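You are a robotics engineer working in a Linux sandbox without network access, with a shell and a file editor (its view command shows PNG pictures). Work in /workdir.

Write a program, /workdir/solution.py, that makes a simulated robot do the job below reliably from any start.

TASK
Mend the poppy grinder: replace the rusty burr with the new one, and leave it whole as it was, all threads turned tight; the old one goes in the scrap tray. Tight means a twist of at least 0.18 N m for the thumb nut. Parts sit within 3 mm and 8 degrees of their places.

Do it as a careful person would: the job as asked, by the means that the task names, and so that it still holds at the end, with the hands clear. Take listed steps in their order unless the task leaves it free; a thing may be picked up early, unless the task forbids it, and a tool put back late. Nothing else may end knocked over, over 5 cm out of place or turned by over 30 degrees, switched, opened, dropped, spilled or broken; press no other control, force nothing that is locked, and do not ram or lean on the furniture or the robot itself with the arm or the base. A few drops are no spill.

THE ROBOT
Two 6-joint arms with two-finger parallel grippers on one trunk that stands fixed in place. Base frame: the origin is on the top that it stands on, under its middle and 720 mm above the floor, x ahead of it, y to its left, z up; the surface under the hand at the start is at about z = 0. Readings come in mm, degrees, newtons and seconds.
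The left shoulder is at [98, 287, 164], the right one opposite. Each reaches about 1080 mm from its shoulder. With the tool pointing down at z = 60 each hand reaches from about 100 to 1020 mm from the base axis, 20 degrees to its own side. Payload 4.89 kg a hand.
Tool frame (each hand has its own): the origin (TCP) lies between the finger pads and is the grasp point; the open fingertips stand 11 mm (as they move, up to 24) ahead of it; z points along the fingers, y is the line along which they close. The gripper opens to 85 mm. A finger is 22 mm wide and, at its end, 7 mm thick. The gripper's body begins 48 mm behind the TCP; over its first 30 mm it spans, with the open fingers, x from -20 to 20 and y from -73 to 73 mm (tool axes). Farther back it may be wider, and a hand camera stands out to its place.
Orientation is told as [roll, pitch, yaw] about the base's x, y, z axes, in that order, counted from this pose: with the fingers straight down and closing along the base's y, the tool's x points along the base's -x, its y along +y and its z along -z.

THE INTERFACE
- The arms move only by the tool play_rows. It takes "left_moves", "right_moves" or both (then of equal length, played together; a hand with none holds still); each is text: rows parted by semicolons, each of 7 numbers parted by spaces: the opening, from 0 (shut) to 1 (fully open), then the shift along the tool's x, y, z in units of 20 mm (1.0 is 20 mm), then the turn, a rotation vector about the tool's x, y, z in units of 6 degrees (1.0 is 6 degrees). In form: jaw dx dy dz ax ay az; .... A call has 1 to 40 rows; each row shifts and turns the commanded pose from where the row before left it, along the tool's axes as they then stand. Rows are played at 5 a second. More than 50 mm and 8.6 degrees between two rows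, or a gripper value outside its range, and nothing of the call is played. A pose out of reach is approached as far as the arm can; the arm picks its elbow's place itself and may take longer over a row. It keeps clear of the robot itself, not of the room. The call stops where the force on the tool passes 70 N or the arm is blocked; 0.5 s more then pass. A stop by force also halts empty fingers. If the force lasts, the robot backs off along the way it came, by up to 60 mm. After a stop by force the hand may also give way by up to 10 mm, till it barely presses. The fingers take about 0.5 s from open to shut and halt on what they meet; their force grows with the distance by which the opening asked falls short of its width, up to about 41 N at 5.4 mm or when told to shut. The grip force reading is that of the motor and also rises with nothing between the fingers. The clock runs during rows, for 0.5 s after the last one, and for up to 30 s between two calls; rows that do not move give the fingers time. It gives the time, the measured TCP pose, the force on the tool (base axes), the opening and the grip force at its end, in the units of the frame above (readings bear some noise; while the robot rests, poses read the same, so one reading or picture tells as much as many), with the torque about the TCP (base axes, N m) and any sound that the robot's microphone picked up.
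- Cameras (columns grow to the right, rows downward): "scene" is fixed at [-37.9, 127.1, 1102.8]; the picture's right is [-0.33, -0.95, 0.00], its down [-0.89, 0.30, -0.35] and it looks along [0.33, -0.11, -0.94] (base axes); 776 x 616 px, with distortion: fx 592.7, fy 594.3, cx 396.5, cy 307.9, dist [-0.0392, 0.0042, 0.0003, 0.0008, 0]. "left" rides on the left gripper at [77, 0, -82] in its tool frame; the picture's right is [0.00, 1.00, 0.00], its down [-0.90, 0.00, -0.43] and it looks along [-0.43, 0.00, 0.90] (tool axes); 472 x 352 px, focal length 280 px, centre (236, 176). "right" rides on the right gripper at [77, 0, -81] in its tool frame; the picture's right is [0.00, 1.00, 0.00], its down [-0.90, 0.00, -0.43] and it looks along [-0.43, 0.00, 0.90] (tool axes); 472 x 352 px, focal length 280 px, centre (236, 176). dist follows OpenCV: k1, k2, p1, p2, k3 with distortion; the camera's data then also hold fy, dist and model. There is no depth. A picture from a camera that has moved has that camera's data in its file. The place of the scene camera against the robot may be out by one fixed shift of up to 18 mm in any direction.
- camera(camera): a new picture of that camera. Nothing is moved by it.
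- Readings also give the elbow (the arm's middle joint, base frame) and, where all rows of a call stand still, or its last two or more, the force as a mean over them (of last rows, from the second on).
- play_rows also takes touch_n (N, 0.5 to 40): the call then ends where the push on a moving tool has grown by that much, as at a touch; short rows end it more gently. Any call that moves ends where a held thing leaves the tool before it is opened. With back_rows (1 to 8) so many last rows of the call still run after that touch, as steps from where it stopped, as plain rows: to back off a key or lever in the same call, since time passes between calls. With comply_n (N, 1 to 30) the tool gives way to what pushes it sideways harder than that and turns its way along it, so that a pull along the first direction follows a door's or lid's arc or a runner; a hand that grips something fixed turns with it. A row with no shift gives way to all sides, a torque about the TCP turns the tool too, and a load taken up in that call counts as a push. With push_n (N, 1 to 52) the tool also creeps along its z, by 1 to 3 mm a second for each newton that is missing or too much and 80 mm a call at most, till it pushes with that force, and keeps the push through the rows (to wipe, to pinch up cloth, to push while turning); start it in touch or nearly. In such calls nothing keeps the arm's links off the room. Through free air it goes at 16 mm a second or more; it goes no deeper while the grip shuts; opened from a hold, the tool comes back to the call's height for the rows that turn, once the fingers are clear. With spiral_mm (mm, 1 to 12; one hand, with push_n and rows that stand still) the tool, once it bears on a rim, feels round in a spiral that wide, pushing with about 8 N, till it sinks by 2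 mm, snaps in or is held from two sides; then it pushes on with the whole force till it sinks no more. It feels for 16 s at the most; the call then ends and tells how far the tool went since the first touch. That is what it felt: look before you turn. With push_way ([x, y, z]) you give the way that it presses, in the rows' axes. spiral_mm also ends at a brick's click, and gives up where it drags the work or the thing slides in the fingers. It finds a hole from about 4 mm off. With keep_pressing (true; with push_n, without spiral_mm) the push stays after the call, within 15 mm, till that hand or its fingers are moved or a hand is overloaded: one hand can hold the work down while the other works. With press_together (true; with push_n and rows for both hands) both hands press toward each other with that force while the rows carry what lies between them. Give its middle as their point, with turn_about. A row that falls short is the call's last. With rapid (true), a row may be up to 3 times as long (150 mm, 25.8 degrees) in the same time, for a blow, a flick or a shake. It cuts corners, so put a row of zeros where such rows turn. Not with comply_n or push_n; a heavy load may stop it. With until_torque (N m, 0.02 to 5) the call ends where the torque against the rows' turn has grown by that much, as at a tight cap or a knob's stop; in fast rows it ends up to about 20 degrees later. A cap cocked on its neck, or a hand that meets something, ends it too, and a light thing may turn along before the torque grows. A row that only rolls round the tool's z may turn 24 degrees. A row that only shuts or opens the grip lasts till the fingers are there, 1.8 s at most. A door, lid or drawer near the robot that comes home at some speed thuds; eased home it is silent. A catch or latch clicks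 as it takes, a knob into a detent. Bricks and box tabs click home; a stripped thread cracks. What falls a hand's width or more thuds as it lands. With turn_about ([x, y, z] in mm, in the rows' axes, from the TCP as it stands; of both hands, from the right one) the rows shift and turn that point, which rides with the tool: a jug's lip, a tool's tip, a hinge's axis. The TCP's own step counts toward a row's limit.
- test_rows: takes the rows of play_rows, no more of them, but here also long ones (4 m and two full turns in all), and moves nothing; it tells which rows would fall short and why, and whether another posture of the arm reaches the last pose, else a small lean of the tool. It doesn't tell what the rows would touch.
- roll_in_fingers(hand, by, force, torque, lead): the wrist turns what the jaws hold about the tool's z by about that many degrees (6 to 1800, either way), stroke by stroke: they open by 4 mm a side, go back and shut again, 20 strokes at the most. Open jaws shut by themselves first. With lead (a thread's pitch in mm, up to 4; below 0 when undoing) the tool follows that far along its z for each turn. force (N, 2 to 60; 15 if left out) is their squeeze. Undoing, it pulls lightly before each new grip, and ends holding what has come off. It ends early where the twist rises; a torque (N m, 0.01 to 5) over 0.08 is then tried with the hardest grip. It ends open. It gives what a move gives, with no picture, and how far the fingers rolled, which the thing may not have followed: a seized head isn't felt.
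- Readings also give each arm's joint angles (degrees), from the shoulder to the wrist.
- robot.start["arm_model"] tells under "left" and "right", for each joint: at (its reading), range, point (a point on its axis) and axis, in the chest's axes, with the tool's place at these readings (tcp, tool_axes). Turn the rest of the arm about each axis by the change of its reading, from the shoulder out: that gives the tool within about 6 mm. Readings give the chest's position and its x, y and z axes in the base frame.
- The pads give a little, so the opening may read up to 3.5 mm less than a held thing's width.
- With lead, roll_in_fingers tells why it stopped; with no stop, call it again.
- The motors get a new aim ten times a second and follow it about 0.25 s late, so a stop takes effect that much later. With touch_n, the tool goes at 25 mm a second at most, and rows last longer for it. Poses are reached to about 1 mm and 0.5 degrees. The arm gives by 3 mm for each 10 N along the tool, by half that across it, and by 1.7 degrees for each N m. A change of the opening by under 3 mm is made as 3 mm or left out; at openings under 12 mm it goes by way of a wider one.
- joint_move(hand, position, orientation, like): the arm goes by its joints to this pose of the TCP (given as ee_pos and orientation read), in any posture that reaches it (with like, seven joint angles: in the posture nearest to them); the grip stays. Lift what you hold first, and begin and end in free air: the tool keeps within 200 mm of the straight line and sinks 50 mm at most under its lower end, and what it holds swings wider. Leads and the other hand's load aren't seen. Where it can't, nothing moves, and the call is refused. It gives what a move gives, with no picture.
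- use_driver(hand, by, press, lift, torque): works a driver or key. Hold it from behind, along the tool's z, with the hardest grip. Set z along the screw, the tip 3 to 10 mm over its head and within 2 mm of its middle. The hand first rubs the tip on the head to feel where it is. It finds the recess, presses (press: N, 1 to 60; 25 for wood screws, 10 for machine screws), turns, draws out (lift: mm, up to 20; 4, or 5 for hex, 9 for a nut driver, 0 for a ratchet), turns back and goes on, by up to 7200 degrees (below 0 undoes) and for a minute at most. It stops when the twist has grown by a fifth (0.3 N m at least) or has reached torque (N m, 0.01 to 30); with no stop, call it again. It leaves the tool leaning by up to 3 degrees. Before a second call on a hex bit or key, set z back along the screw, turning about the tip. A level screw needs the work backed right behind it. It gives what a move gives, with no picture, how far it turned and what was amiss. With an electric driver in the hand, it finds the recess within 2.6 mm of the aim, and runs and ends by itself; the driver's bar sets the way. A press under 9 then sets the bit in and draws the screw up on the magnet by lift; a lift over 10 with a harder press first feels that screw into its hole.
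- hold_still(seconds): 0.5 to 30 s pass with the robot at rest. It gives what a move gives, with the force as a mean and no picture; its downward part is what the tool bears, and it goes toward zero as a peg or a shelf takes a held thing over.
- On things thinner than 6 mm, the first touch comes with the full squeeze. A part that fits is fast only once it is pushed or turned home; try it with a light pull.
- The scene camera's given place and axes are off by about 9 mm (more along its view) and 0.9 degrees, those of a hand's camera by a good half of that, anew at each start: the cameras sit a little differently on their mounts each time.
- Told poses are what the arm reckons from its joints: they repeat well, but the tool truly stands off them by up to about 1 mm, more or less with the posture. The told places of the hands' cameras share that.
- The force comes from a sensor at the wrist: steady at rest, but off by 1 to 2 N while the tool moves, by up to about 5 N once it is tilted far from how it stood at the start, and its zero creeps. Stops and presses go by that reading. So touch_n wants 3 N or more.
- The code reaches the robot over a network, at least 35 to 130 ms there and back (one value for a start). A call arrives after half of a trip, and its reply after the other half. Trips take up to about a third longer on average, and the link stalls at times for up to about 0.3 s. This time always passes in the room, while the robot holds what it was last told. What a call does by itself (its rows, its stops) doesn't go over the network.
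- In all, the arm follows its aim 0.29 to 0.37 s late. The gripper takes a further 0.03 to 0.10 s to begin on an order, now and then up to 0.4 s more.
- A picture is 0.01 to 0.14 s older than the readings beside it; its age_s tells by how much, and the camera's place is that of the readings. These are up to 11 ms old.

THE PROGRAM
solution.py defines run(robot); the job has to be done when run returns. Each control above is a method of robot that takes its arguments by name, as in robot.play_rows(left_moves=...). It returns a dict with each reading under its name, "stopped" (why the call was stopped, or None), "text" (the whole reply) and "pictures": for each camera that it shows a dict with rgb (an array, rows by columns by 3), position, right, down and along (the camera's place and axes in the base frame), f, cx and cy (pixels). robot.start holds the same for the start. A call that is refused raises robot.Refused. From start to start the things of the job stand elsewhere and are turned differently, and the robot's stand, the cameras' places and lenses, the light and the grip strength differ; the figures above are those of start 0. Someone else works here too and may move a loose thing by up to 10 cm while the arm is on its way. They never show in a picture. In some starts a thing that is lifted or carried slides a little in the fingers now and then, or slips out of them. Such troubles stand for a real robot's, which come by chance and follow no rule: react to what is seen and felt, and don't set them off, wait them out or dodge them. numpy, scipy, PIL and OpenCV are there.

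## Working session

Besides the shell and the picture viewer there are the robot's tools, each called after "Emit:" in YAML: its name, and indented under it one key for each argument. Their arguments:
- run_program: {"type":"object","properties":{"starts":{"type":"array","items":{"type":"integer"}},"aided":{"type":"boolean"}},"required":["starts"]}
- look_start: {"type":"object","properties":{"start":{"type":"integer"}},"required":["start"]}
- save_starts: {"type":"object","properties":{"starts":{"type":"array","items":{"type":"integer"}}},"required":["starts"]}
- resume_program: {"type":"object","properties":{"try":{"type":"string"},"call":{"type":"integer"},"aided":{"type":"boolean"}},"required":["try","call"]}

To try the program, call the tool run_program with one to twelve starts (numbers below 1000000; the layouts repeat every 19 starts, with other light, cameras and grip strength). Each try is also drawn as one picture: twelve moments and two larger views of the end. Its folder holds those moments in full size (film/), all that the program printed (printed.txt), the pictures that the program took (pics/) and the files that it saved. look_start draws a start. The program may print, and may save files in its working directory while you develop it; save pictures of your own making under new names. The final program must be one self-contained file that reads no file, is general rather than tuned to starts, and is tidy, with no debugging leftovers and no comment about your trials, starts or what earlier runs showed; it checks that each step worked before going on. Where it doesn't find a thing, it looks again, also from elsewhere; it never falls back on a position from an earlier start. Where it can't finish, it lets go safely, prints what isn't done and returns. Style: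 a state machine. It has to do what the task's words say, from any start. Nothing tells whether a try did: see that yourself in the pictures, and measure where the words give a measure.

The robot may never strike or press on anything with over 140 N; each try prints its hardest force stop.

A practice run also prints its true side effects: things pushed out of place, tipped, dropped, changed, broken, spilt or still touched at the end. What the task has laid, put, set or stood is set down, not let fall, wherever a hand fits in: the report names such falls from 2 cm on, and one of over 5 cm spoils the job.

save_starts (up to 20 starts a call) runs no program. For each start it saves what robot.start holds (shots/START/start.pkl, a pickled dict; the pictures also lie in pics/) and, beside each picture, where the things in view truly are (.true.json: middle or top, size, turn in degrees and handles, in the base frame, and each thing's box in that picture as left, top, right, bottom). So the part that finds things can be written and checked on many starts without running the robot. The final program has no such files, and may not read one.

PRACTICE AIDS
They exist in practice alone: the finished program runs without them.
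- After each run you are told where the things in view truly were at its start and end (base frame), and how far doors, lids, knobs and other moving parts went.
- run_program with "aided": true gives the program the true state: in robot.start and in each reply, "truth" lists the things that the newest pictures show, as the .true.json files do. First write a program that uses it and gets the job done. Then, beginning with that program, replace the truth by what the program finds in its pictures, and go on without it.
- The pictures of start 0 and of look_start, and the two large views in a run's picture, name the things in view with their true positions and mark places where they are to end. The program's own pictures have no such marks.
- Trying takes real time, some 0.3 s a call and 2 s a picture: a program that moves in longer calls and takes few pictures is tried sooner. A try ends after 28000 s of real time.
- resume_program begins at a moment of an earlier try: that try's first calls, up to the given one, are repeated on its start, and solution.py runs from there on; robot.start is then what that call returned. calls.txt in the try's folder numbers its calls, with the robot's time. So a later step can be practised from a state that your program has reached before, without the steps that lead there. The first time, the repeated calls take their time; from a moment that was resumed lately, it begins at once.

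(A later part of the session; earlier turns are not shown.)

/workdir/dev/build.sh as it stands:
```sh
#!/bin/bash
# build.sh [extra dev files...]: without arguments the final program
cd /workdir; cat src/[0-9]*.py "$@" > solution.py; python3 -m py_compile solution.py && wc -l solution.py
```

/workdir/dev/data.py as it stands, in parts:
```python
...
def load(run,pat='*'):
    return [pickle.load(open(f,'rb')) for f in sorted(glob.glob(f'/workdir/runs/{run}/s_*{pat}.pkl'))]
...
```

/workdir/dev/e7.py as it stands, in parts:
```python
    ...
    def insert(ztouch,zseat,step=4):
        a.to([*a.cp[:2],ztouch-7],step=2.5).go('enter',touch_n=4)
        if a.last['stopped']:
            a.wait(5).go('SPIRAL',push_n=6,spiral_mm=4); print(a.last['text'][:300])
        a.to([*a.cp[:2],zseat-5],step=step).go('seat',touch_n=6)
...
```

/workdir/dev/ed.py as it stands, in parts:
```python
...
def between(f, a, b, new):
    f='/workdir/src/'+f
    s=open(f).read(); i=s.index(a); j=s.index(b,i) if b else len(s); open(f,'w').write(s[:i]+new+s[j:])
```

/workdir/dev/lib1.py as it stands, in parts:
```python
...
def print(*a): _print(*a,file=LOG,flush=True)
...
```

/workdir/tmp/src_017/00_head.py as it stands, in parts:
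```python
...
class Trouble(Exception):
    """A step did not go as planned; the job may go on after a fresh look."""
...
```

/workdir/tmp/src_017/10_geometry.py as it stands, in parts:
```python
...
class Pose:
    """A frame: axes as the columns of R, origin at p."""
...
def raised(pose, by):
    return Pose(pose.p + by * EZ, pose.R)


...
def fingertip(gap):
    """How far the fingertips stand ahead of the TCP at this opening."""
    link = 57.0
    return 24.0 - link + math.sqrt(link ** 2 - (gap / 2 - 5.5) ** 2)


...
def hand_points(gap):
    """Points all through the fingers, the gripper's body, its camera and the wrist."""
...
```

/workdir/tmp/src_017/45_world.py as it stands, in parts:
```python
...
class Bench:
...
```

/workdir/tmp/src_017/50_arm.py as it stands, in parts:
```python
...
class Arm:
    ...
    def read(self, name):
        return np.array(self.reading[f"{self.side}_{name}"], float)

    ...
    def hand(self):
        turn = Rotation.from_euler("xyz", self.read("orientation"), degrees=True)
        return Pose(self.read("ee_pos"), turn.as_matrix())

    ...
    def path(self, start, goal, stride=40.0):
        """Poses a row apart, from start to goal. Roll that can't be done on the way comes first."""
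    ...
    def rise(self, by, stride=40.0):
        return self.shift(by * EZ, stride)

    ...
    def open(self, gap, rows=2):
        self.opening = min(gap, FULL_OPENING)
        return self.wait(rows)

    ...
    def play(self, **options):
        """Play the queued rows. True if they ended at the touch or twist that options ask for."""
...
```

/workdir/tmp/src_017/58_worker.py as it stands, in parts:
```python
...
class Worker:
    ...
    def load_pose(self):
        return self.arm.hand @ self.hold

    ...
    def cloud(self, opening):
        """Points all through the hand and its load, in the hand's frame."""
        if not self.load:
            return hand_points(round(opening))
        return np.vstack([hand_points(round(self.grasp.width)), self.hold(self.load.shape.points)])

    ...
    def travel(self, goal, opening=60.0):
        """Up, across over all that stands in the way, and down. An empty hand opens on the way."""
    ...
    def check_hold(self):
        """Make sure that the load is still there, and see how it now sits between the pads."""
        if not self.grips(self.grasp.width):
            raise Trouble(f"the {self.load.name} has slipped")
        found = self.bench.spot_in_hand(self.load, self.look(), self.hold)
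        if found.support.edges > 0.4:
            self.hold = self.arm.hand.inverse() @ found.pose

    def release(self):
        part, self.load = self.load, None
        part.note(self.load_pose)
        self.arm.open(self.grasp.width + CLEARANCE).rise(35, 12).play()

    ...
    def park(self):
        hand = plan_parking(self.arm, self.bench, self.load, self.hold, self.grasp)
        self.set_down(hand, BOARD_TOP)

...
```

Emit:
run_program:
  starts: [134,142,143,144,145,146,147,148,149,150,151,152]
  aided: true

```text
start 134: the program ran to its end; ended at 542 s after 296 calls; force stops 0; side effects: none; picture: runs/017_start134/film.png
truly, at the start (base frame, mm): new burr middle [259.0, -15.0, 37.0], turned -25.0 degrees; poppy grinder crank middle [303.0, 54.0, 96.0], turned -97.0 degrees; thumb nut middle [308.0, 96.0, 110.0], turned -97.0 degrees; rusty burr middle [308.0, 96.0, 64.0], turned -97.0 degrees; scrap tray top [495.0, 230.0, 16.0], turned -97.0 degrees; scrap tray middle [495.0, 230.0, 23.0], turned -97.0 degrees; poppy grinder board middle [382.0, 87.0, 6.0], turned -97.0 degrees; poppy grinder middle [303.0, 96.0, 62.0], turned -97.0 degrees
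truly, at the end (base frame, mm): new burr middle [308.0, 96.0, 63.0], turned 23.0 degrees; poppy grinder crank middle [302.0, 55.0, 96.0], turned -98.0 degrees; thumb nut middle [308.0, 96.0, 110.0], turned -16.0 degrees; rusty burr middle [496.0, 229.0, 41.0], turned -90.0 degrees; scrap tray top [495.0, 231.0, 16.0], turned -97.0 degrees; poppy grinder middle [303.0, 96.0, 62.0], turned -97.0 degrees; poppy grinder board middle [382.0, 87.0, 6.0], turned -97.0 degrees; scrap tray middle [495.0, 231.0, 23.0], turned -97.0 degrees
PUT_ASIDE: injected slip
FETCH: the fingers met something on their way to the collar
PUT_ASIDE: there is no firm ground for the collar there
PUT_ASIDE: there is no firm ground for the collar there
PUT_ASIDE: there is no firm ground for the collar there
PUT_ASIDE: injected slip
MOUNT: injected slip
Done: the new burr is in, the thumb nut is tightened to 0.28 N m and the rusty burr is in the scrap tray.
cpu 18

start 142: the program ran to its end; ended at 613 s after 338 calls; force stops 0; side effects: none; picture: runs/017_start142/film.png
truly, at the start (base frame, mm): new burr middle [301.0, 231.0, 37.0], turned -73.0 degrees; poppy grinder crank middle [236.0, 21.0, 96.0], turned -84.0 degrees; thrust collar middle [231.0, 62.0, 95.0], turned -84.0 degrees; thumb nut middle [231.0, 62.0, 110.0], turned -84.0 degrees; rusty burr middle [231.0, 62.0, 64.0], turned -84.0 degrees; scrap tray top [383.0, 235.0, 16.0], turned -84.0 degrees; scrap tray middle [383.0, 235.0, 23.0], turned -84.0 degrees; poppy grinder board middle [306.0, 70.0, 6.0], turned -84.0 degrees; poppy grinder leaflet middle [580.0, -399.0, 133.0], turned -83.0 degrees
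truly, at the end (base frame, mm): new burr middle [231.0, 62.0, 63.0], turned -23.0 degrees; poppy grinder crank middle [236.0, 21.0, 96.0], turned -84.0 degrees; thrust collar middle [231.0, 62.0, 95.0], turned -97.0 degrees; thumb nut middle [231.0, 62.0, 110.0], turned -143.0 degrees; rusty burr middle [383.0, 232.0, 41.0], turned -90.0 degrees; scrap tray top [383.0, 235.0, 16.0], turned -84.0 degrees; poppy grinder middle [226.0, 61.0, 62.0], turned -84.0 degrees; poppy grinder board middle [305.0, 70.0, 6.0], turned -84.0 degrees; scrap tray middle [383.0, 235.0, 23.0], turned -84.0 degrees
PUT_ASIDE: injected slip
PUT_ASIDE: injected slip
MOUNT: injected slip
Done: the new burr is in, the thumb nut is tightened to 0.28 N m and the rusty burr is in the scrap tray.
cpu 41

start 143: the program ran to its end; ended at 496 s after 271 calls; force stops 0; side effects: none; picture: runs/017_start143/film.png
truly, at the start (base frame, mm): new burr middle [356.0, 327.0, 37.0], turned 142.0 degrees; poppy grinder crank middle [293.0, 114.0, 96.0], turned -90.0 degrees; thumb nut middle [293.0, 156.0, 110.0], turned -90.0 degrees; rusty burr middle [293.0, 156.0, 64.0], turned -90.0 degrees; scrap tray top [463.0, 311.0, 16.0], turned -90.0 degrees; scrap tray middle [463.0, 311.0, 23.0], turned -90.0 degrees; poppy grinder middle [288.0, 156.0, 62.0], turned -90.0 degrees; poppy grinder board middle [368.0, 156.0, 6.0], turned -90.0 degrees
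truly, at the end (base frame, mm): new burr middle [293.0, 156.0, 63.0], turned -151.0 degrees; poppy grinder crank middle [292.0, 115.0, 96.0], turned -92.0 degrees; thumb nut middle [293.0, 156.0, 110.0], turned 73.0 degrees; rusty burr middle [462.0, 311.0, 41.0], turned -90.0 degrees; scrap tray top [463.0, 311.0, 16.0], turned -90.0 degrees; poppy grinder middle [288.0, 156.0, 62.0], turned -90.0 degrees; poppy grinder board middle [368.0, 156.0, 6.0], turned -90.0 degrees; scrap tray middle [463.0, 311.0, 23.0], turned -90.0 degrees
PUT_ASIDE: injected slip
PUT_ASIDE: injected slip
MOUNT: injected slip
Done: the new burr is in, the thumb nut is tightened to 0.28 N m and the rusty burr is in the scrap tray.
cpu 20

start 144: the program ran to its end; ended at 631 s after 355 calls; force stops 0; side effects: none; picture: runs/017_start144/film.png
truly, at the start (base frame, mm): new burr middle [231.0, 289.0, 37.0], turned 61.0 degrees; poppy grinder crank middle [288.0, 112.0, 96.0], turned -87.0 degrees; thrust collar middle [285.0, 154.0, 95.0], turned -87.0 degrees; thumb nut middle [285.0, 154.0, 110.0], turned -87.0 degrees; rusty burr middle [285.0, 154.0, 64.0], turned -87.0 degrees; scrap tray top [403.0, 316.0, 16.0], turned -113.0 degrees; scrap tray middle [403.0, 316.0, 23.0], turned -113.0 degrees; poppy grinder middle [280.0, 153.0, 62.0], turned -87.0 degrees; poppy grinder board middle [360.0, 158.0, 6.0], turned -87.0 degrees
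truly, at the end (base frame, mm): new burr middle [285.0, 154.0, 63.0], turned 33.0 degrees; poppy grinder crank middle [287.0, 112.0, 96.0], turned -87.0 degrees; thrust collar middle [286.0, 154.0, 95.0], turned -26.0 degrees; thumb nut middle [285.0, 153.0, 110.0], turned -33.0 degrees; rusty burr middle [409.0, 324.0, 31.0], turned 6.0 degrees; scrap tray top [403.0, 316.0, 16.0], turned -113.0 degrees; poppy grinder middle [280.0, 153.0, 62.0], turned -87.0 degrees; poppy grinder board middle [360.0, 158.0, 6.0], turned -87.0 degrees; scrap tray middle [403.0, 316.0, 23.0], turned -113.0 degrees
PUT_ASIDE: injected slip
SCRAP: injected slip
MOUNT: injected slip
MOUNT: stopped in row 12 (right hand): the held thing left the tool; the commanded pose is now the measured one
Done: the new burr is in, the thumb nut is tightened to 0.28 N m and the rusty burr is in the scrap tray.
cpu 43

start 145: the program ran to its end; ended at 543 s after 289 calls; force stops 0; side effects: burr old was dropped, not set down; picture: runs/017_start145/film.png
truly, at the start (base frame, mm): new burr middle [292.0, 237.0, 31.0], turned 4.0 degrees; poppy grinder crank middle [207.0, -38.0, 96.0], turned -94.0 degrees; thrust collar middle [210.0, 3.0, 95.0], turned -94.0 degrees; thumb nut middle [210.0, 3.0, 110.0], turned -94.0 degrees; rusty burr middle [210.0, 3.0, 64.0], turned -94.0 degrees; scrap tray top [390.0, 146.0, 16.0], turned -94.0 degrees; scrap tray middle [390.0, 146.0, 23.0], turned -94.0 degrees; poppy grinder board middle [284.0, -2.0, 6.0], turned -94.0 degrees; poppy grinder middle [205.0, 4.0, 62.0], turned -94.0 degrees
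truly, at the end (base frame, mm): new burr middle [209.0, 3.0, 63.0], turned 24.0 degrees; poppy grinder crank middle [205.0, -38.0, 96.0], turned -96.0 degrees; thrust collar middle [210.0, 4.0, 95.0], turned -31.0 degrees; thumb nut middle [209.0, 3.0, 110.0], turned 52.0 degrees; rusty burr middle [390.0, 146.0, 41.0], turned -90.0 degrees; scrap tray top [390.0, 146.0, 16.0], turned -94.0 degrees; poppy grinder middle [204.0, 4.0, 62.0], turned -94.0 degrees; poppy grinder board middle [284.0, -2.0, 6.0], turned -94.0 degrees; scrap tray middle [390.0, 146.0, 23.0], turned -94.0 degrees
PUT_ASIDE: injected slip
SCRAP: injected slip
MOUNT: injected slip
Done: the new burr is in, the thumb nut is tightened to 0.28 N m and the rusty burr is in the scrap tray.
cpu 29

start 146: the program ran to its end; ended at 669 s after 363 calls; force stops 0; side effects: none; picture: runs/017_start146/film.png
truly, at the start (base frame, mm): new burr middle [226.0, 310.0, 37.0], turned -10.0 degrees; poppy grinder crank middle [212.0, 54.0, 96.0], turned -87.0 degrees; thrust collar middle [210.0, 96.0, 95.0], turned -87.0 degrees; thumb nut middle [210.0, 96.0, 110.0], turned -87.0 degrees; rusty burr middle [210.0, 96.0, 64.0], turned -87.0 degrees; scrap tray top [372.0, 259.0, 16.0], turned -87.0 degrees; poppy grinder board middle [285.0, 99.0, 6.0], turned -87.0 degrees; poppy grinder middle [205.0, 96.0, 62.0], turned -87.0 degrees; scrap tray middle [372.0, 259.0, 23.0], turned -87.0 degrees
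truly, at the end (base frame, mm): new burr middle [209.0, 96.0, 63.0], turned -29.0 degrees; poppy grinder crank middle [210.0, 55.0, 96.0], turned -90.0 degrees; thrust collar middle [210.0, 96.0, 95.0], turned -129.0 degrees; thumb nut middle [210.0, 96.0, 110.0], turned -138.0 degrees; rusty burr middle [372.0, 254.0, 41.0], turned -90.0 degrees; scrap tray top [372.0, 259.0, 16.0], turned -87.0 degrees; poppy grinder middle [205.0, 96.0, 62.0], turned -87.0 degrees; poppy grinder board middle [284.0, 100.0, 6.0], turned -87.0 degrees; scrap tray middle [372.0, 259.0, 23.0], turned -87.0 degrees
PUT_ASIDE: injected slip
PUT_ASIDE: injected slip
MOUNT: injected slip
MOUNT: stopped in row 5 (right hand): the held thing left the tool; the commanded pose is now the measured one
Done: the new burr is in, the thumb nut is tightened to 0.28 N m and the rusty burr is in the scrap tray.
cpu 33

start 147: the program ran to its end; ended at 811 s after 467 calls; force stops 0; side effects: none; picture: runs/017_start147/film.png
truly, at the start (base frame, mm): new burr middle [132.0, 184.0, 37.0], turned -67.0 degrees; poppy grinder crank middle [157.0, -6.0, 96.0], turned -93.0 degrees; thrust collar middle [159.0, 36.0, 95.0], turned -93.0 degrees; thumb nut middle [159.0, 36.0, 110.0], turned -93.0 degrees; rusty burr middle [159.0, 36.0, 64.0], turned -93.0 degrees; scrap tray top [276.0, 249.0, 16.0], turned -14.0 degrees; poppy grinder board middle [234.0, 32.0, 6.0], turned -93.0 degrees; scrap tray middle [276.0, 249.0, 23.0], turned -14.0 degrees; poppy grinder middle [154.0, 36.0, 62.0], turned -93.0 degrees
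truly, at the end (base frame, mm): new burr middle [159.0, 36.0, 63.0], turned -93.0 degrees; poppy grinder crank middle [156.0, -5.0, 96.0], turned -94.0 degrees; thrust collar middle [159.0, 36.0, 95.0], turned -96.0 degrees; thumb nut middle [159.0, 36.0, 110.0], turned 68.0 degrees; rusty burr middle [276.0, 240.0, 41.0], turned -90.0 degrees; scrap tray top [277.0, 249.0, 16.0], turned -14.0 degrees; poppy grinder middle [154.0, 36.0, 62.0], turned -93.0 degrees; poppy grinder board middle [234.0, 32.0, 6.0], turned -93.0 degrees; scrap tray middle [277.0, 249.0, 23.0], turned -14.0 degrees
PUT_ASIDE: injected slip
PUT_ASIDE: injected slip
MOUNT: injected slip
Done: the new burr is in, the thumb nut is tightened to 0.28 N m and the rusty burr is in the scrap tray.
cpu 43

start 148: the program ran to its end; ended at 604 s after 340 calls; force stops 0; side effects: none; picture: runs/017_start148/film.png
truly, at the start (base frame, mm): new burr middle [285.0, 187.0, 37.0], turned -168.0 degrees; poppy grinder crank middle [265.0, 34.0, 96.0], turned -91.0 degrees; thrust collar middle [266.0, 76.0, 95.0], turned -91.0 degrees; thumb nut middle [266.0, 75.0, 110.0], turned -91.0 degrees; rusty burr middle [266.0, 75.0, 64.0], turned -91.0 degrees; scrap tray top [437.0, 229.0, 16.0], turned -91.0 degrees; poppy grinder middle [261.0, 75.0, 62.0], turned -91.0 degrees; poppy grinder board middle [341.0, 75.0, 6.0], turned -91.0 degrees; scrap tray middle [437.0, 229.0, 23.0], turned -91.0 degrees
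truly, at the end (base frame, mm): new burr middle [266.0, 76.0, 63.0], turned 149.0 degrees; poppy grinder crank middle [265.0, 34.0, 96.0], turned -91.0 degrees; thrust collar middle [266.0, 76.0, 95.0], turned -17.0 degrees; thumb nut middle [266.0, 75.0, 110.0], turned -61.0 degrees; rusty burr middle [436.0, 231.0, 31.0], turned -2.0 degrees; scrap tray top [438.0, 228.0, 16.0], turned -91.0 degrees; poppy grinder middle [261.0, 75.0, 62.0], turned -91.0 degrees; poppy grinder board middle [341.0, 75.0, 6.0], turned -91.0 degrees; scrap tray middle [438.0, 228.0, 23.0], turned -91.0 degrees
PUT_ASIDE: injected slip
SCRAP: injected slip
MOUNT: injected slip
Done: the new burr is in, the thumb nut is tightened to 0.28 N m and the rusty burr is in the scrap tray.
cpu 30

start 149: the program ran to its end; ended at 587 s after 319 calls; force stops 0; side effects: none; picture: runs/017_start149/film.png
truly, at the start (base frame, mm): new burr middle [217.0, 196.0, 37.0], turned -77.0 degrees; poppy grinder crank middle [223.0, -6.0, 96.0], turned -96.0 degrees; thrust collar middle [227.0, 36.0, 95.0], turned -96.0 degrees; thumb nut middle [227.0, 36.0, 110.0], turned -96.0 degrees; rusty burr middle [227.0, 36.0, 64.0], turned -96.0 degrees; scrap tray top [347.0, 234.0, 16.0], turned -149.0 degrees; scrap tray middle [347.0, 234.0, 23.0], turned -149.0 degrees; poppy grinder board middle [302.0, 27.0, 6.0], turned -96.0 degrees
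truly, at the end (base frame, mm): new burr middle [227.0, 36.0, 63.0], turned -37.0 degrees; poppy grinder crank middle [222.0, -5.0, 96.0], turned -98.0 degrees; thrust collar middle [227.0, 36.0, 95.0], turned -35.0 degrees; thumb nut middle [227.0, 35.0, 110.0], turned -15.0 degrees; rusty burr middle [346.0, 224.0, 41.0], turned -90.0 degrees; scrap tray top [347.0, 234.0, 16.0], turned -149.0 degrees; poppy grinder middle [222.0, 36.0, 62.0], turned -97.0 degrees; poppy grinder board middle [302.0, 27.0, 6.0], turned -96.0 degrees; scrap tray middle [347.0, 234.0, 23.0], turned -149.0 degrees
PUT_ASIDE: injected slip
MOUNT: injected slip
MOUNT: injected slip
Done: the new burr is in, the thumb nut is tightened to 0.28 N m and the rusty burr is in the scrap tray.
cpu 38

start 150: the program ran to its end; ended at 661 s after 366 calls; force stops 0; side effects: none; picture: runs/017_start150/film.png
truly, at the start (base frame, mm): new burr middle [208.0, -65.0, 37.0], turned -105.0 degrees; poppy grinder crank middle [260.0, 20.0, 96.0], turned -96.0 degrees; thumb nut middle [264.0, 61.0, 110.0], turned -96.0 degrees; rusty burr middle [264.0, 61.0, 64.0], turned -96.0 degrees; scrap tray top [404.0, 265.0, 16.0], turned 114.0 degrees; scrap tray middle [404.0, 265.0, 23.0], turned 114.0 degrees; poppy grinder board middle [339.0, 53.0, 6.0], turned -96.0 degrees; poppy grinder middle [259.0, 62.0, 62.0], turned -96.0 degrees
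truly, at the end (base frame, mm): new burr middle [265.0, 61.0, 63.0], turned -95.0 degrees; poppy grinder crank middle [260.0, 20.0, 96.0], turned -97.0 degrees; thumb nut middle [264.0, 61.0, 110.0], turned -83.0 degrees; rusty burr middle [400.0, 260.0, 41.0], turned -90.0 degrees; scrap tray top [404.0, 265.0, 16.0], turned 114.0 degrees; poppy grinder middle [259.0, 62.0, 62.0], turned -96.0 degrees; poppy grinder board middle [339.0, 53.0, 6.0], turned -96.0 degrees; scrap tray middle [404.0, 265.0, 23.0], turned 114.0 degrees
PUT_ASIDE: injected slip
PUT_ASIDE: stopped in row 18 (right hand): the held thing left the tool; the commanded pose is now the measured one
FETCH: the fingers missed the thumb nut
PUT_ASIDE: injected slip
MOUNT: stopped in row 13 (right hand): the held thing left the tool; the commanded pose is now the measured one
MOUNT: stopped in row 11 (right hand): the held thing left the tool; the commanded pose is now the measured one
Done: the new burr is in, the thumb nut is tightened to 0.28 N m and the rusty burr is in the scrap tray.
cpu 39

start 151: the program ran to its end; ended at 394 s after 209 calls; force stops 0; side effects: burr nut on the floor; picture: runs/017_start151/film.png
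truly, at the start (base frame, mm): new burr middle [241.0, 217.0, 37.0], turned -170.0 degrees; poppy grinder crank middle [200.0, -11.0, 96.0], turned -85.0 degrees; thrust collar middle [197.0, 30.0, 95.0], turned -85.0 degrees; thumb nut middle [197.0, 30.0, 110.0], turned -85.0 degrees; rusty burr middle [197.0, 30.0, 64.0], turned -85.0 degrees; scrap tray top [327.0, 160.0, 16.0], turned -86.0 degrees; poppy grinder board middle [272.0, 36.0, 6.0], turned -85.0 degrees
truly, at the end (base frame, mm): new burr middle [241.0, 218.0, 37.0], turned -170.0 degrees; poppy grinder crank middle [200.0, -13.0, 93.0], turned -85.0 degrees; thrust collar middle [197.0, 30.0, 97.0], turned -83.0 degrees; rusty burr middle [197.0, 30.0, 64.0], turned -85.0 degrees; scrap tray top [327.0, 160.0, 16.0], turned -86.0 degrees; scrap tray middle [327.0, 160.0, 23.0], turned -86.0 degrees; poppy grinder board middle [272.0, 36.0, 6.0], turned -85.0 degrees; poppy grinder middle [192.0, 30.0, 62.0], turned -85.0 degrees
PUT_ASIDE: injected slip
FETCH: the thumb nut is nowhere to be seen
Not done: the new burr is not in its place; the crank is not in its place; the collar is not in its place; the thumb nut is not in its place; the thumb nut is not tightened; the rusty burr is not in the scrap tray.
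cpu 42

start 152: the program ran to its end; ended at 563 s after 307 calls; force stops 0; side effects: none; picture: runs/017_start152/film.png
truly, at the start (base frame, mm): new burr middle [327.0, 272.0, 31.0], turned -41.0 degrees; poppy grinder crank middle [237.0, -1.0, 96.0], turned -94.0 degrees; thumb nut middle [240.0, 40.0, 110.0], turned -94.0 degrees; rusty burr middle [240.0, 40.0, 64.0], turned -94.0 degrees; scrap tray top [406.0, 154.0, 16.0], turned 101.0 degrees; scrap tray middle [406.0, 154.0, 23.0], turned 101.0 degrees; poppy grinder board middle [314.0, 35.0, 6.0], turned -94.0 degrees
truly, at the end (base frame, mm): new burr middle [240.0, 40.0, 63.0], turned 86.0 degrees; poppy grinder crank middle [236.0, -1.0, 96.0], turned -95.0 degrees; thumb nut middle [239.0, 40.0, 110.0], turned 45.0 degrees; rusty burr middle [406.0, 155.0, 41.0], turned -90.0 degrees; scrap tray top [407.0, 154.0, 16.0], turned 101.0 degrees; poppy grinder middle [234.0, 40.0, 62.0], turned -94.0 degrees; poppy grinder board middle [315.0, 35.0, 6.0], turned -94.0 degrees; scrap tray middle [407.0, 154.0, 23.0], turned 101.0 degrees
PUT_ASIDE: injected slip
PUT_ASIDE: injected slip
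MOUNT: injected slip
Done: the new burr is in, the thumb nut is tightened to 0.28 N m and the rusty burr is in the scrap tray.
cpu 31
```

```bash
cd /workdir && awk '/INJECTED/{c++} c==1{print; n++} n>125{exit}' runs/017_start134/log.txt | cut -c1-165
```

```text
   INJECTED any
!! PUT_ASIDE: injected slip
== recover collar
 49 124.4 r7  490.9 70.8 136.1 | 0.5 0.0 29.6 | F -0.1 0.1 -0.4 | Tz -0.04 | g 44.8    
== take_stock collar
 50 126.7 r8  306.8 96.7 199.5 | -0.5 -0.3 -6.5 | F 0.4 0.0 -0.4 | Tz -0.04 | g 50.2    
        # collar 515.0 70.0 23.0 yaw -170.0 tilt 90 [7.0, 39.0]
 51   shot 12
 52 128.9 r7  306.8 96.7 199.2 | -0.2 0.1 83.6 | F 0.2 -0.2 -0.1 | Tz -0.02 | g 50.2    
 53   shot 13
 54 130.6 r3  307.0 96.0 158.9 | -0.2 0.1 83.6 | F 0.5 -0.3 -0.2 | Tz -0.01 | g 50.2    
 55   shot 14
       spot_on_post collar 307.5 96.0 84.1 yaw -96.8 tilt 0.1 s 0.21 e 0.33 c 0.02 v 1.00 err -207.5 26.0 67.4 0.0s
 56 132.9 r7  307.0 96.2 158.8 | -0.2 0.1 3.7 | F -0.3 -0.2 0.0 | Tz -0.01 | g 50.2    
 57   shot 15
       spot_on_post collar 307.2 96.4 84.8 yaw -96.8 tilt 0.1 s 0.25 e 0.40 c 0.03 v 1.00 err -207.8 26.4 68.1 0.0s
 58 135.3 r8  491.0 71.3 102.4 | -0.2 0.1 3.7 | F 0.0 -0.2 -0.2 | Tz -0.02 | g 84.7    
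 59   shot 16
       spot collar 512.9 77.7 24.0 yaw -80.2 tilt 90.0 s 0.79 e 0.69 c 0.98 v 1.00 err -1.0 1.5 1.0 0.1s
 60 137.7 r7  514.3 72.1 102.3 | -0.2 0.4 83.9 | F -0.1 -0.4 -0.1 | Tz -0.02 | g 85.1    
 61   shot 17
       refine collar 513.9 77.3 22.3 yaw -78.5 tilt 90.1 s 0.73 e 0.66 c 0.98 v 1.00 err 0.1 1.2 -0.7 0.1s
 62 140.0 r7  491.7 232.3 135.6 | -0.2 0.5 83.9 | F 0.2 -0.3 -0.2 | Tz 0.0 | g 85.1    
 63   shot 18
       spot scrap tray 494.3 230.5 12.0 yaw 83.4 tilt 0.0 s 0.90 e 0.85 c 0.99 v 1.00 err -0.7 0.5 0.0 dyaw 0.4 0.0s
 64 142.2 r7  418.5 81.7 105.7 | -0.3 0.4 83.9 | F 0.1 0.2 -0.4 | Tz -0.03 | g 85.1    
 65   shot 19
       spot thumb nut 419.0 81.4 12.0 yaw 83.9 tilt 0.0 s 0.78 e 0.67 c 0.95 v 1.00 err 0.0 0.4 0.1 0.0s
== fetch collar
 66 144.1 r5  515.1 71.5 103.0 | -0.2 0.4 83.9 | F -0.2 0.0 0.0 | Tz -0.02 | g 85.1    
 67   shot 20
       spot collar 514.1 76.5 24.0 yaw -79.6 tilt 90.0 s 0.74 e 0.62 c 0.97 v 1.00 err 0.2 0.3 1.0 0.1s
 68 146.4 r7  515.1 71.4 102.9 | -0.3 0.1 3.9 | F -0.1 0.0 -0.3 | Tz -0.02 | g 85.1    
 69   shot 21
       refine collar 513.9 77.5 21.4 yaw -79.0 tilt 90.4 s 0.68 e 0.62 c 0.94 v 1.00 err 0.1 1.3 -1.6 0.1s
       grasp collar w 23 lean 60->-30 cost 38 spare 20 aside 0.0 0.0 0.0
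 70 150.7 r16 513.1 85.1 69.6 | -0.4 60.3 100.9 | F 0.5 3.8 -0.2 | Tz -0.11 | g 43.3    
 71 152.0 r3  512.6 85.0 64.4 | -0.3 60.3 100.9 | F 0.4 4.0 -0.1 | Tz -0.11 | g 43.3    
 72 153.3 r3  512.6 83.9 64.4 | -0.4 60.3 100.9 | F 0.4 4.2 -0.3 | Tz -0.13 | g 43.3    
 73 155.4 r7  512.9 84.6 38.2 | -0.4 60.1 100.9 | F 0.2 4.0 0.3 | Tz -0.09 | g 43.3 touch_n=7 the force on the tool changed by as much  
!! FETCH: the fingers met something on their way to the collar
== recover collar
 74 157.7 r7  512.6 84.5 107.5 | -0.4 60.1 100.9 | F 0.1 3.7 -0.8 | Tz -0.08 | g 63.1    
== fetch collar
 75 161.1 r13 514.8 71.1 103.2 | -0.1 0.3 101.0 | F 0.2 -0.3 0.0 | Tz -0.01 | g 85.1    
 76   shot 22
       spot collar 516.7 62.9 24.0 yaw 98.0 tilt 90.0 s 0.74 e 0.62 c 0.97 v 1.00 err 0.9 -0.8 1.0 0.1s
 77 163.4 r7  515.6 69.8 102.9 | -0.4 0.1 21.1 | F -0.2 0.1 0.0 | Tz -0.03 | g 85.1    
 78   shot 23
       refine collar 513.0 76.4 24.0 yaw 103.3 tilt 90.0 s 0.71 e 0.57 c 0.96 v 1.00 err -0.5 0.3 1.0 0.0s
       grasp collar w 23 lean 35->55 cost 44 spare 20 aside 0.0 0.0 0.0
 79 166.9 r12 512.1 78.3 75.8 | 0.3 -35.3 -76.6 | F 0.3 2.0 -0.1 | Tz -0.04 | g 43.7    
 80 168.2 r3  512.0 78.3 70.7 | 0.2 -35.3 -76.6 | F 0.2 2.3 0.1 | Tz -0.03 | g 43.7    
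 81 169.5 r3  512.0 78.3 70.8 | 0.2 -35.3 -76.6 | F 0.1 2.3 0.4 | Tz -0.03 | g 43.7    
 82 171.6 r7  512.2 78.6 40.9 | 0.2 -35.3 -76.6 | F 0.4 2.3 0.1 | Tz -0.05 | g 43.7 touch_n=7   
 83 172.7 r1  512.2 78.7 41.0 | 0.3 -35.4 -76.6 | F -0.5 1.3 2.8 | Tz -0.03 | g 22.4    
 84 174.4 r5  512.4 78.5 55.7 | 0.2 -35.3 -76.6 | F 0.1 1.9 -1.3 | Tz -0.03 | g 22.4    
        # collar 515.0 70.0 38.0 yaw -168.0 tilt 90 [22.0, 53.0]
 85   shot 24
       spot_in_hand collar 512.2 79.5 38.3 yaw 103.6 tilt 89.7 s 0.83 e 0.73 c 0.98 v 0.69 err -1.4 3.4 0.4 0.0s
== put_aside collar
 86 178.7 r16 506.0 79.9 50.7 | -0.1 55.0 29.7 | F 0.5 1.9 -0.6 | Tz 0.09 | g 22.4    
        # collar 490.0 71.0 42.0 yaw 8.0 tilt 178 [36.0, 49.0]
 87   shot 25
       spot_in_hand collar 490.9 71.3 51.3 yaw -177.1 tilt 179.8 s 0.82 e 0.71 c 1.00 v 0.69 err 0.9 0.3 3.0 0.0s
 88 180.0 r2  505.7 80.0 36.2 | -0.2 55.0 29.7 | F 0.3 1.9 0.0 | Tz 0.1 | g 22.4    
 89 181.1 r5  506.3 80.0 34.7 | -0.2 54.9 29.7 | F 0.2 2.0 0.6 | Tz 0.13 | g 22.4 touch_n=4 the force on the tool changed by as much  
!! PUT_ASIDE: there is no firm ground for the collar there
== recover collar
 90 182.8 r5  506.3 80.0 60.0 | -0.2 54.9 29.7 | F 0.2 1.8 -1.0 | Tz 0.09 | g 22.4 touch_n=20   
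== put_aside collar
 91 186.1 r7  397.8 -16.4 52.3 | -0.1 55.2 30.2 | F 0.6 2.0 -0.3 | Tz 0.08 | g 22.4    
        # collar 382.0 -26.0 44.0 yaw 9.0 tilt 178 [37.0, 51.0]
 92   shot 26
       spot_in_hand collar 382.6 -25.1 53.4 yaw 169.0 tilt 179.3 s 0.81 e 0.69 c 0.99 v 0.71 err 0.5 0.9 3.1 0.0s
 93 187.3 r2  398.1 -16.4 35.8 | -0.1 55.2 30.2 | F 0.3 1.3 -0.1 | Tz 0.04 | g 22.4    
 94 188.5 r5  397.7 -16.3 34.7 | -0.1 55.2 30.2 | F 0.4 1.3 1.0 | Tz 0.02 | g 22.4 touch_n=4 the force on the tool changed by as much  
!! PUT_ASIDE: there is no firm ground for the collar there
== recover collar
 95 190.2 r5  397.6 -16.5 59.4 | -0.1 55.2 30.2 | F 0.8 1.9 -0.6 | Tz 0.05 | g 22.4 touch_n=20   
== put_aside collar
 96 192.8 r4  458.7 -28.7 51.6 | -0.1 55.1 29.7 | F 0.8 2.0 -0.3 | Tz 0.07 | g 22.4    
        # collar 443.0 -38.0 43.0 yaw 8.0 tilt 178 [36.0, 50.0]
 97   shot 27
       spot_in_hand collar 443.3 -37.4 52.0 yaw -156.1 tilt 179.4 s 0.84 e 0.73 c 1.00 v 0.71 err 0.3 0.6 2.7 0.0s
 98 194.0 r2  458.4 -28.6 36.8 | -0.1 55.1 29.7 | F 0.4 2.0 -0.4 | Tz 0.12 | g 22.4    
 99 195.2 r5  458.6 -28.5 34.7 | -0.1 55.1 29.7 | F 0.6 2.2 0.7 | Tz 0.12 | g 22.4 touch_n=4 the force on the tool changed by as much  
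!! PUT_ASIDE: there is no firm ground for the collar there
== recover collar
100 196.9 r5  458.4 -28.6 59.8 | -0.1 55.1 29.7 | F 0.4 1.8 -0.7 | Tz 0.07 | g 22.4 touch_n=20   
== put_aside collar
101 203.2 r22 373.8 218.5 52.5 | -0.5 55.0 119.6 | F 0.0 3.5 -0.6 | Tz -0.14 | g 22.0    
        # collar 383.0 203.0 42.0 yaw 98.0 tilt 177 [35.0, 49.0]
102   shot 28
       spot_in_hand collar 382.7 202.8 48.4 yaw -66.0 tilt 176.4 s 0.78 e 0.73 c 1.00 v 0.71 err -0.5 0.1 0.1 0.0s
103 204.2 r1  373.8 218.5 41.7 | -0.5 55.0 119.5 | F -0.2 3.5 -0.8 | Tz -0.12 | g 22.0    
104 205.7 r6  373.8 218.4 34.5 | -0.4 55.0 119.7 | F 0.2 3.8 0.7 | Tz -0.14 | g 22.0 touch_n=4 the force on the tool changed by as much  
105 207.6 r5  373.7 218.3 69.6 | -0.4 55.0 119.7 | F -0.3 4.0 -0.6 | Tz -0.15 | g 43.7    
106 211.0 r13 382.5 203.0 103.0 | 0.0 -0.1 120.0 | F 0.1 -0.4 0.0 | Tz -0.02 | g 85.1    
        # collar 382.0 204.0 19.0 yaw 99.0 tilt 180 [12.0, 25.0]
107   shot 29
       spot collar 382.6 202.7 14.1 yaw -60.0 tilt 2.1 s 0.82 e 0.77 c 1.00 v 1.00 err 0.4 -1.2 1.4 0.0s
== take_off crank
108 213.6 r9  307.2 96.2 160.4 | 0.0 0.0 83.3 | F 0.4 0.1 -0.2 | Tz 0.0 | g 50.5    
109   shot 30
       spot_on_post crank 307.3 95.6 79.8 yaw -96.9 tilt 2.9 s 0.84 e 0.74 c 1.00 v 1.00 err -0.6 1.2 3.7 dyaw 0.1 0.1s
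110 215.2 r3  307.5 96.5 137.4 | 0.0 0.0 83.4 | F -0.1 -0.1 0.0 | Tz 0.01 | g 50.5    
111 216.5 r3  307.5 96.3 132.4 | 0.0 0.0 83.4 | F -0.5 -0.5 0.0 | Tz -0.01 | g 50.5    
112 218.6 r7  307.5 96.4 102.5 | 0.0 0.0 83.4 | F -0.2 -0.3 0.4 | Tz -0.02 | g 50.5 touch_n=7   
113 219.7 r1  307.5 96.5 102.6 | 0.0 -0.1 83.4 | F -0.5 0.0 0.6 | Tz -0.01 | g 31.2    
114 221.8 r7  307.2 96.4 148.1 | 0.0 -0.1 83.4 | F -0.2 -0.3 -1.0 | Tz 0.0 | g 31.2    
        # crank 302.0 53.0 138.0 yaw -97.0 tilt 6 [114.0, 163.0]
115   shot 31
       spot_in_hand crank 306.9 95.7 124.3 yaw -96.7 tilt 3.5 s 0.82 e 0.70 c 0.99 v 0.79 err 0.3 1.1 2.8 dyaw 0.3 0.0s
== put_aside crank
116 226.1 r14 412.6 143.1 69.3 | 0.0 0.0 180.0 | F -0.2 -0.1 0.4 | Tz -0.01 | g 0.0    
```

```bash
cd /workdir && grep -n -B6 -A14 "INJECTED" runs/017_start151/log.txt | cut -c1-165; grep -c "# nut" runs/017_start151/log.txt
```

```text
49-        # collar 197.0 30.0 97.0 yaw -83.0 tilt 6 [89.0, 105.0]
50-        # nut 197.0 31.0 133.0 yaw -32.0 tilt 0 [125.0, 141.0]
51- 34   shot 8
52-       spot_in_hand thumb nut 196.7 30.7 125.3 yaw -86.1 tilt 0.6 s 0.73 e 0.58 c 0.98 v 0.66 err -0.3 -0.3 0.4 0.0s
53-== put_aside thumb nut
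54- 35 103.8 r11 343.7 40.8 150.2 | -0.1 0.0 67.7 | F -0.6 0.6 0.2 | Tz 0.0 | g 0.0    
55:   INJECTED any
56-!! PUT_ASIDE: injected slip
57-== recover thumb nut
58- 36 105.5 r4  343.6 40.9 180.3 | -0.1 -0.1 67.7 | F -0.1 -0.1 0.0 | Tz 0.0 | g 44.9    
59-== take_stock thumb nut
60- 37 107.9 r8  196.6 30.4 200.8 | -0.1 0.1 4.6 | F 0.0 0.3 -0.1 | Tz 0.01 | g 50.2    
61- 38   shot 9
62- 39 110.1 r7  196.7 30.5 200.7 | 0.0 0.1 94.6 | F 0.5 0.6 0.1 | Tz 0.01 | g 50.2    
63- 40   shot 10
64- 41 111.9 r3  196.6 30.4 161.0 | 0.0 0.1 94.6 | F -0.6 0.6 0.3 | Tz 0.01 | g 50.2    
65- 42   shot 11
66-       spot_on_post thumb nut 196.9 30.4 104.5 yaw -85.6 tilt 0.1 s 0.17 e 0.25 c 0.04 v 1.00 err -0.1 -0.6 -20.4 0.0s
67- 43 114.2 r7  196.8 30.6 160.3 | -0.1 0.1 14.6 | F -0.4 0.2 0.2 | Tz 0.0 | g 50.2    
68- 44   shot 12
69-       spot_on_post thumb nut 196.8 30.6 104.6 yaw -85.6 tilt 0.3 s 0.19 e 0.26 c 0.10 v 1.00 err -0.2 -0.4 -20.3 0.0s
2
```

```bash
cd /workdir && python3 - <<'E'
import sys; sys.path.insert(0,'dev')
from ed import *
between('58_worker.py','''        self.travel(raised(hand, 28))
        self.check_hold()''','''    def park(self):''','''        arm, corners = self.arm, self.load.shape.corners
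        self.travel(raised(hand, 28))
        self.check_hold()
        arm.rise(ground + 12 - self.load_pose(corners)[:, 2].min(), 12).play()
        fingertips = arm.aim(hand_points(round(self.grasp.width)))[:, 2].min()
        touched = arm.rise(ground - 16 - fingertips, 4).play(touch_n=4)
        if not touched or arm.hand(self.cloud(arm.gap))[:, 2].min() > ground + 10:
            self.bench.bumps.append(self.load_pose(corners))
            raise Trouble(f"there is no firm ground for the {self.load.name} there")
        self.release()

''')
E
grep -n -A16 "def set_down" src/58_worker.py
python3 - <<'E'
exec(open('/workdir/dev/v2.py').read())
h=Pose((506.3,80,34.7),Rotation.from_euler('xyz',(-0.2,54.9,29.7),degrees=True).as_matrix())
print('lowest hand point',h(hand_points(23))[:,2].min())
b=Bench()
for p in b.things[1:]: print(p.name, 'fingertip over underside', p.grip-fingertip(p.width))
E
```

```text
203:    def set_down(self, hand, ground):
204-        """Lower the load from over this pose till it stands on the ground there, and let go."""
205-        arm, corners = self.arm, self.load.shape.corners
206-        self.travel(raised(hand, 28))
207-        self.check_hold()
208-        arm.rise(ground + 12 - self.load_pose(corners)[:, 2].min(), 12).play()
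209-        fingertips = arm.aim(hand_points(round(self.grasp.width)))[:, 2].min()
210-        touched = arm.rise(ground - 16 - fingertips, 4).play(touch_n=4)
211-        if not touched or arm.hand(self.cloud(arm.gap))[:, 2].min() > ground + 10:
212-            self.bench.bumps.append(self.load_pose(corners))
213-            raise Trouble(f"there is no firm ground for the {self.load.name} there")
214-        self.release()
215-
216-    def park(self):
217-        hand = plan_parking(self.arm, self.bench, self.load, self.hold, self.grasp)
218-        self.set_down(hand, BOARD_TOP)
219-
lowest hand point 11.634182285236182
rusty burr fingertip over underside 39.05485095286869
new burr fingertip over underside 39.05485095286869
crank fingertip over underside 1.8400721154309139
collar fingertip over underside 2.0166691169264475
thumb nut fingertip over underside 1.557524992212894
```

```bash
cd /workdir && python3 dev/mock.py | grep -c Done && dev/build.sh && rm -rf tmp/src_018 && cp -r src tmp/src_018 && grep -n -i "truth\|pickle\|open(\"\|open('" solution.py; md5sum solution.py
```

```text
4
2250 solution.py
25ebd4cf56b5f4c320200340fc73a238  solution.py
```

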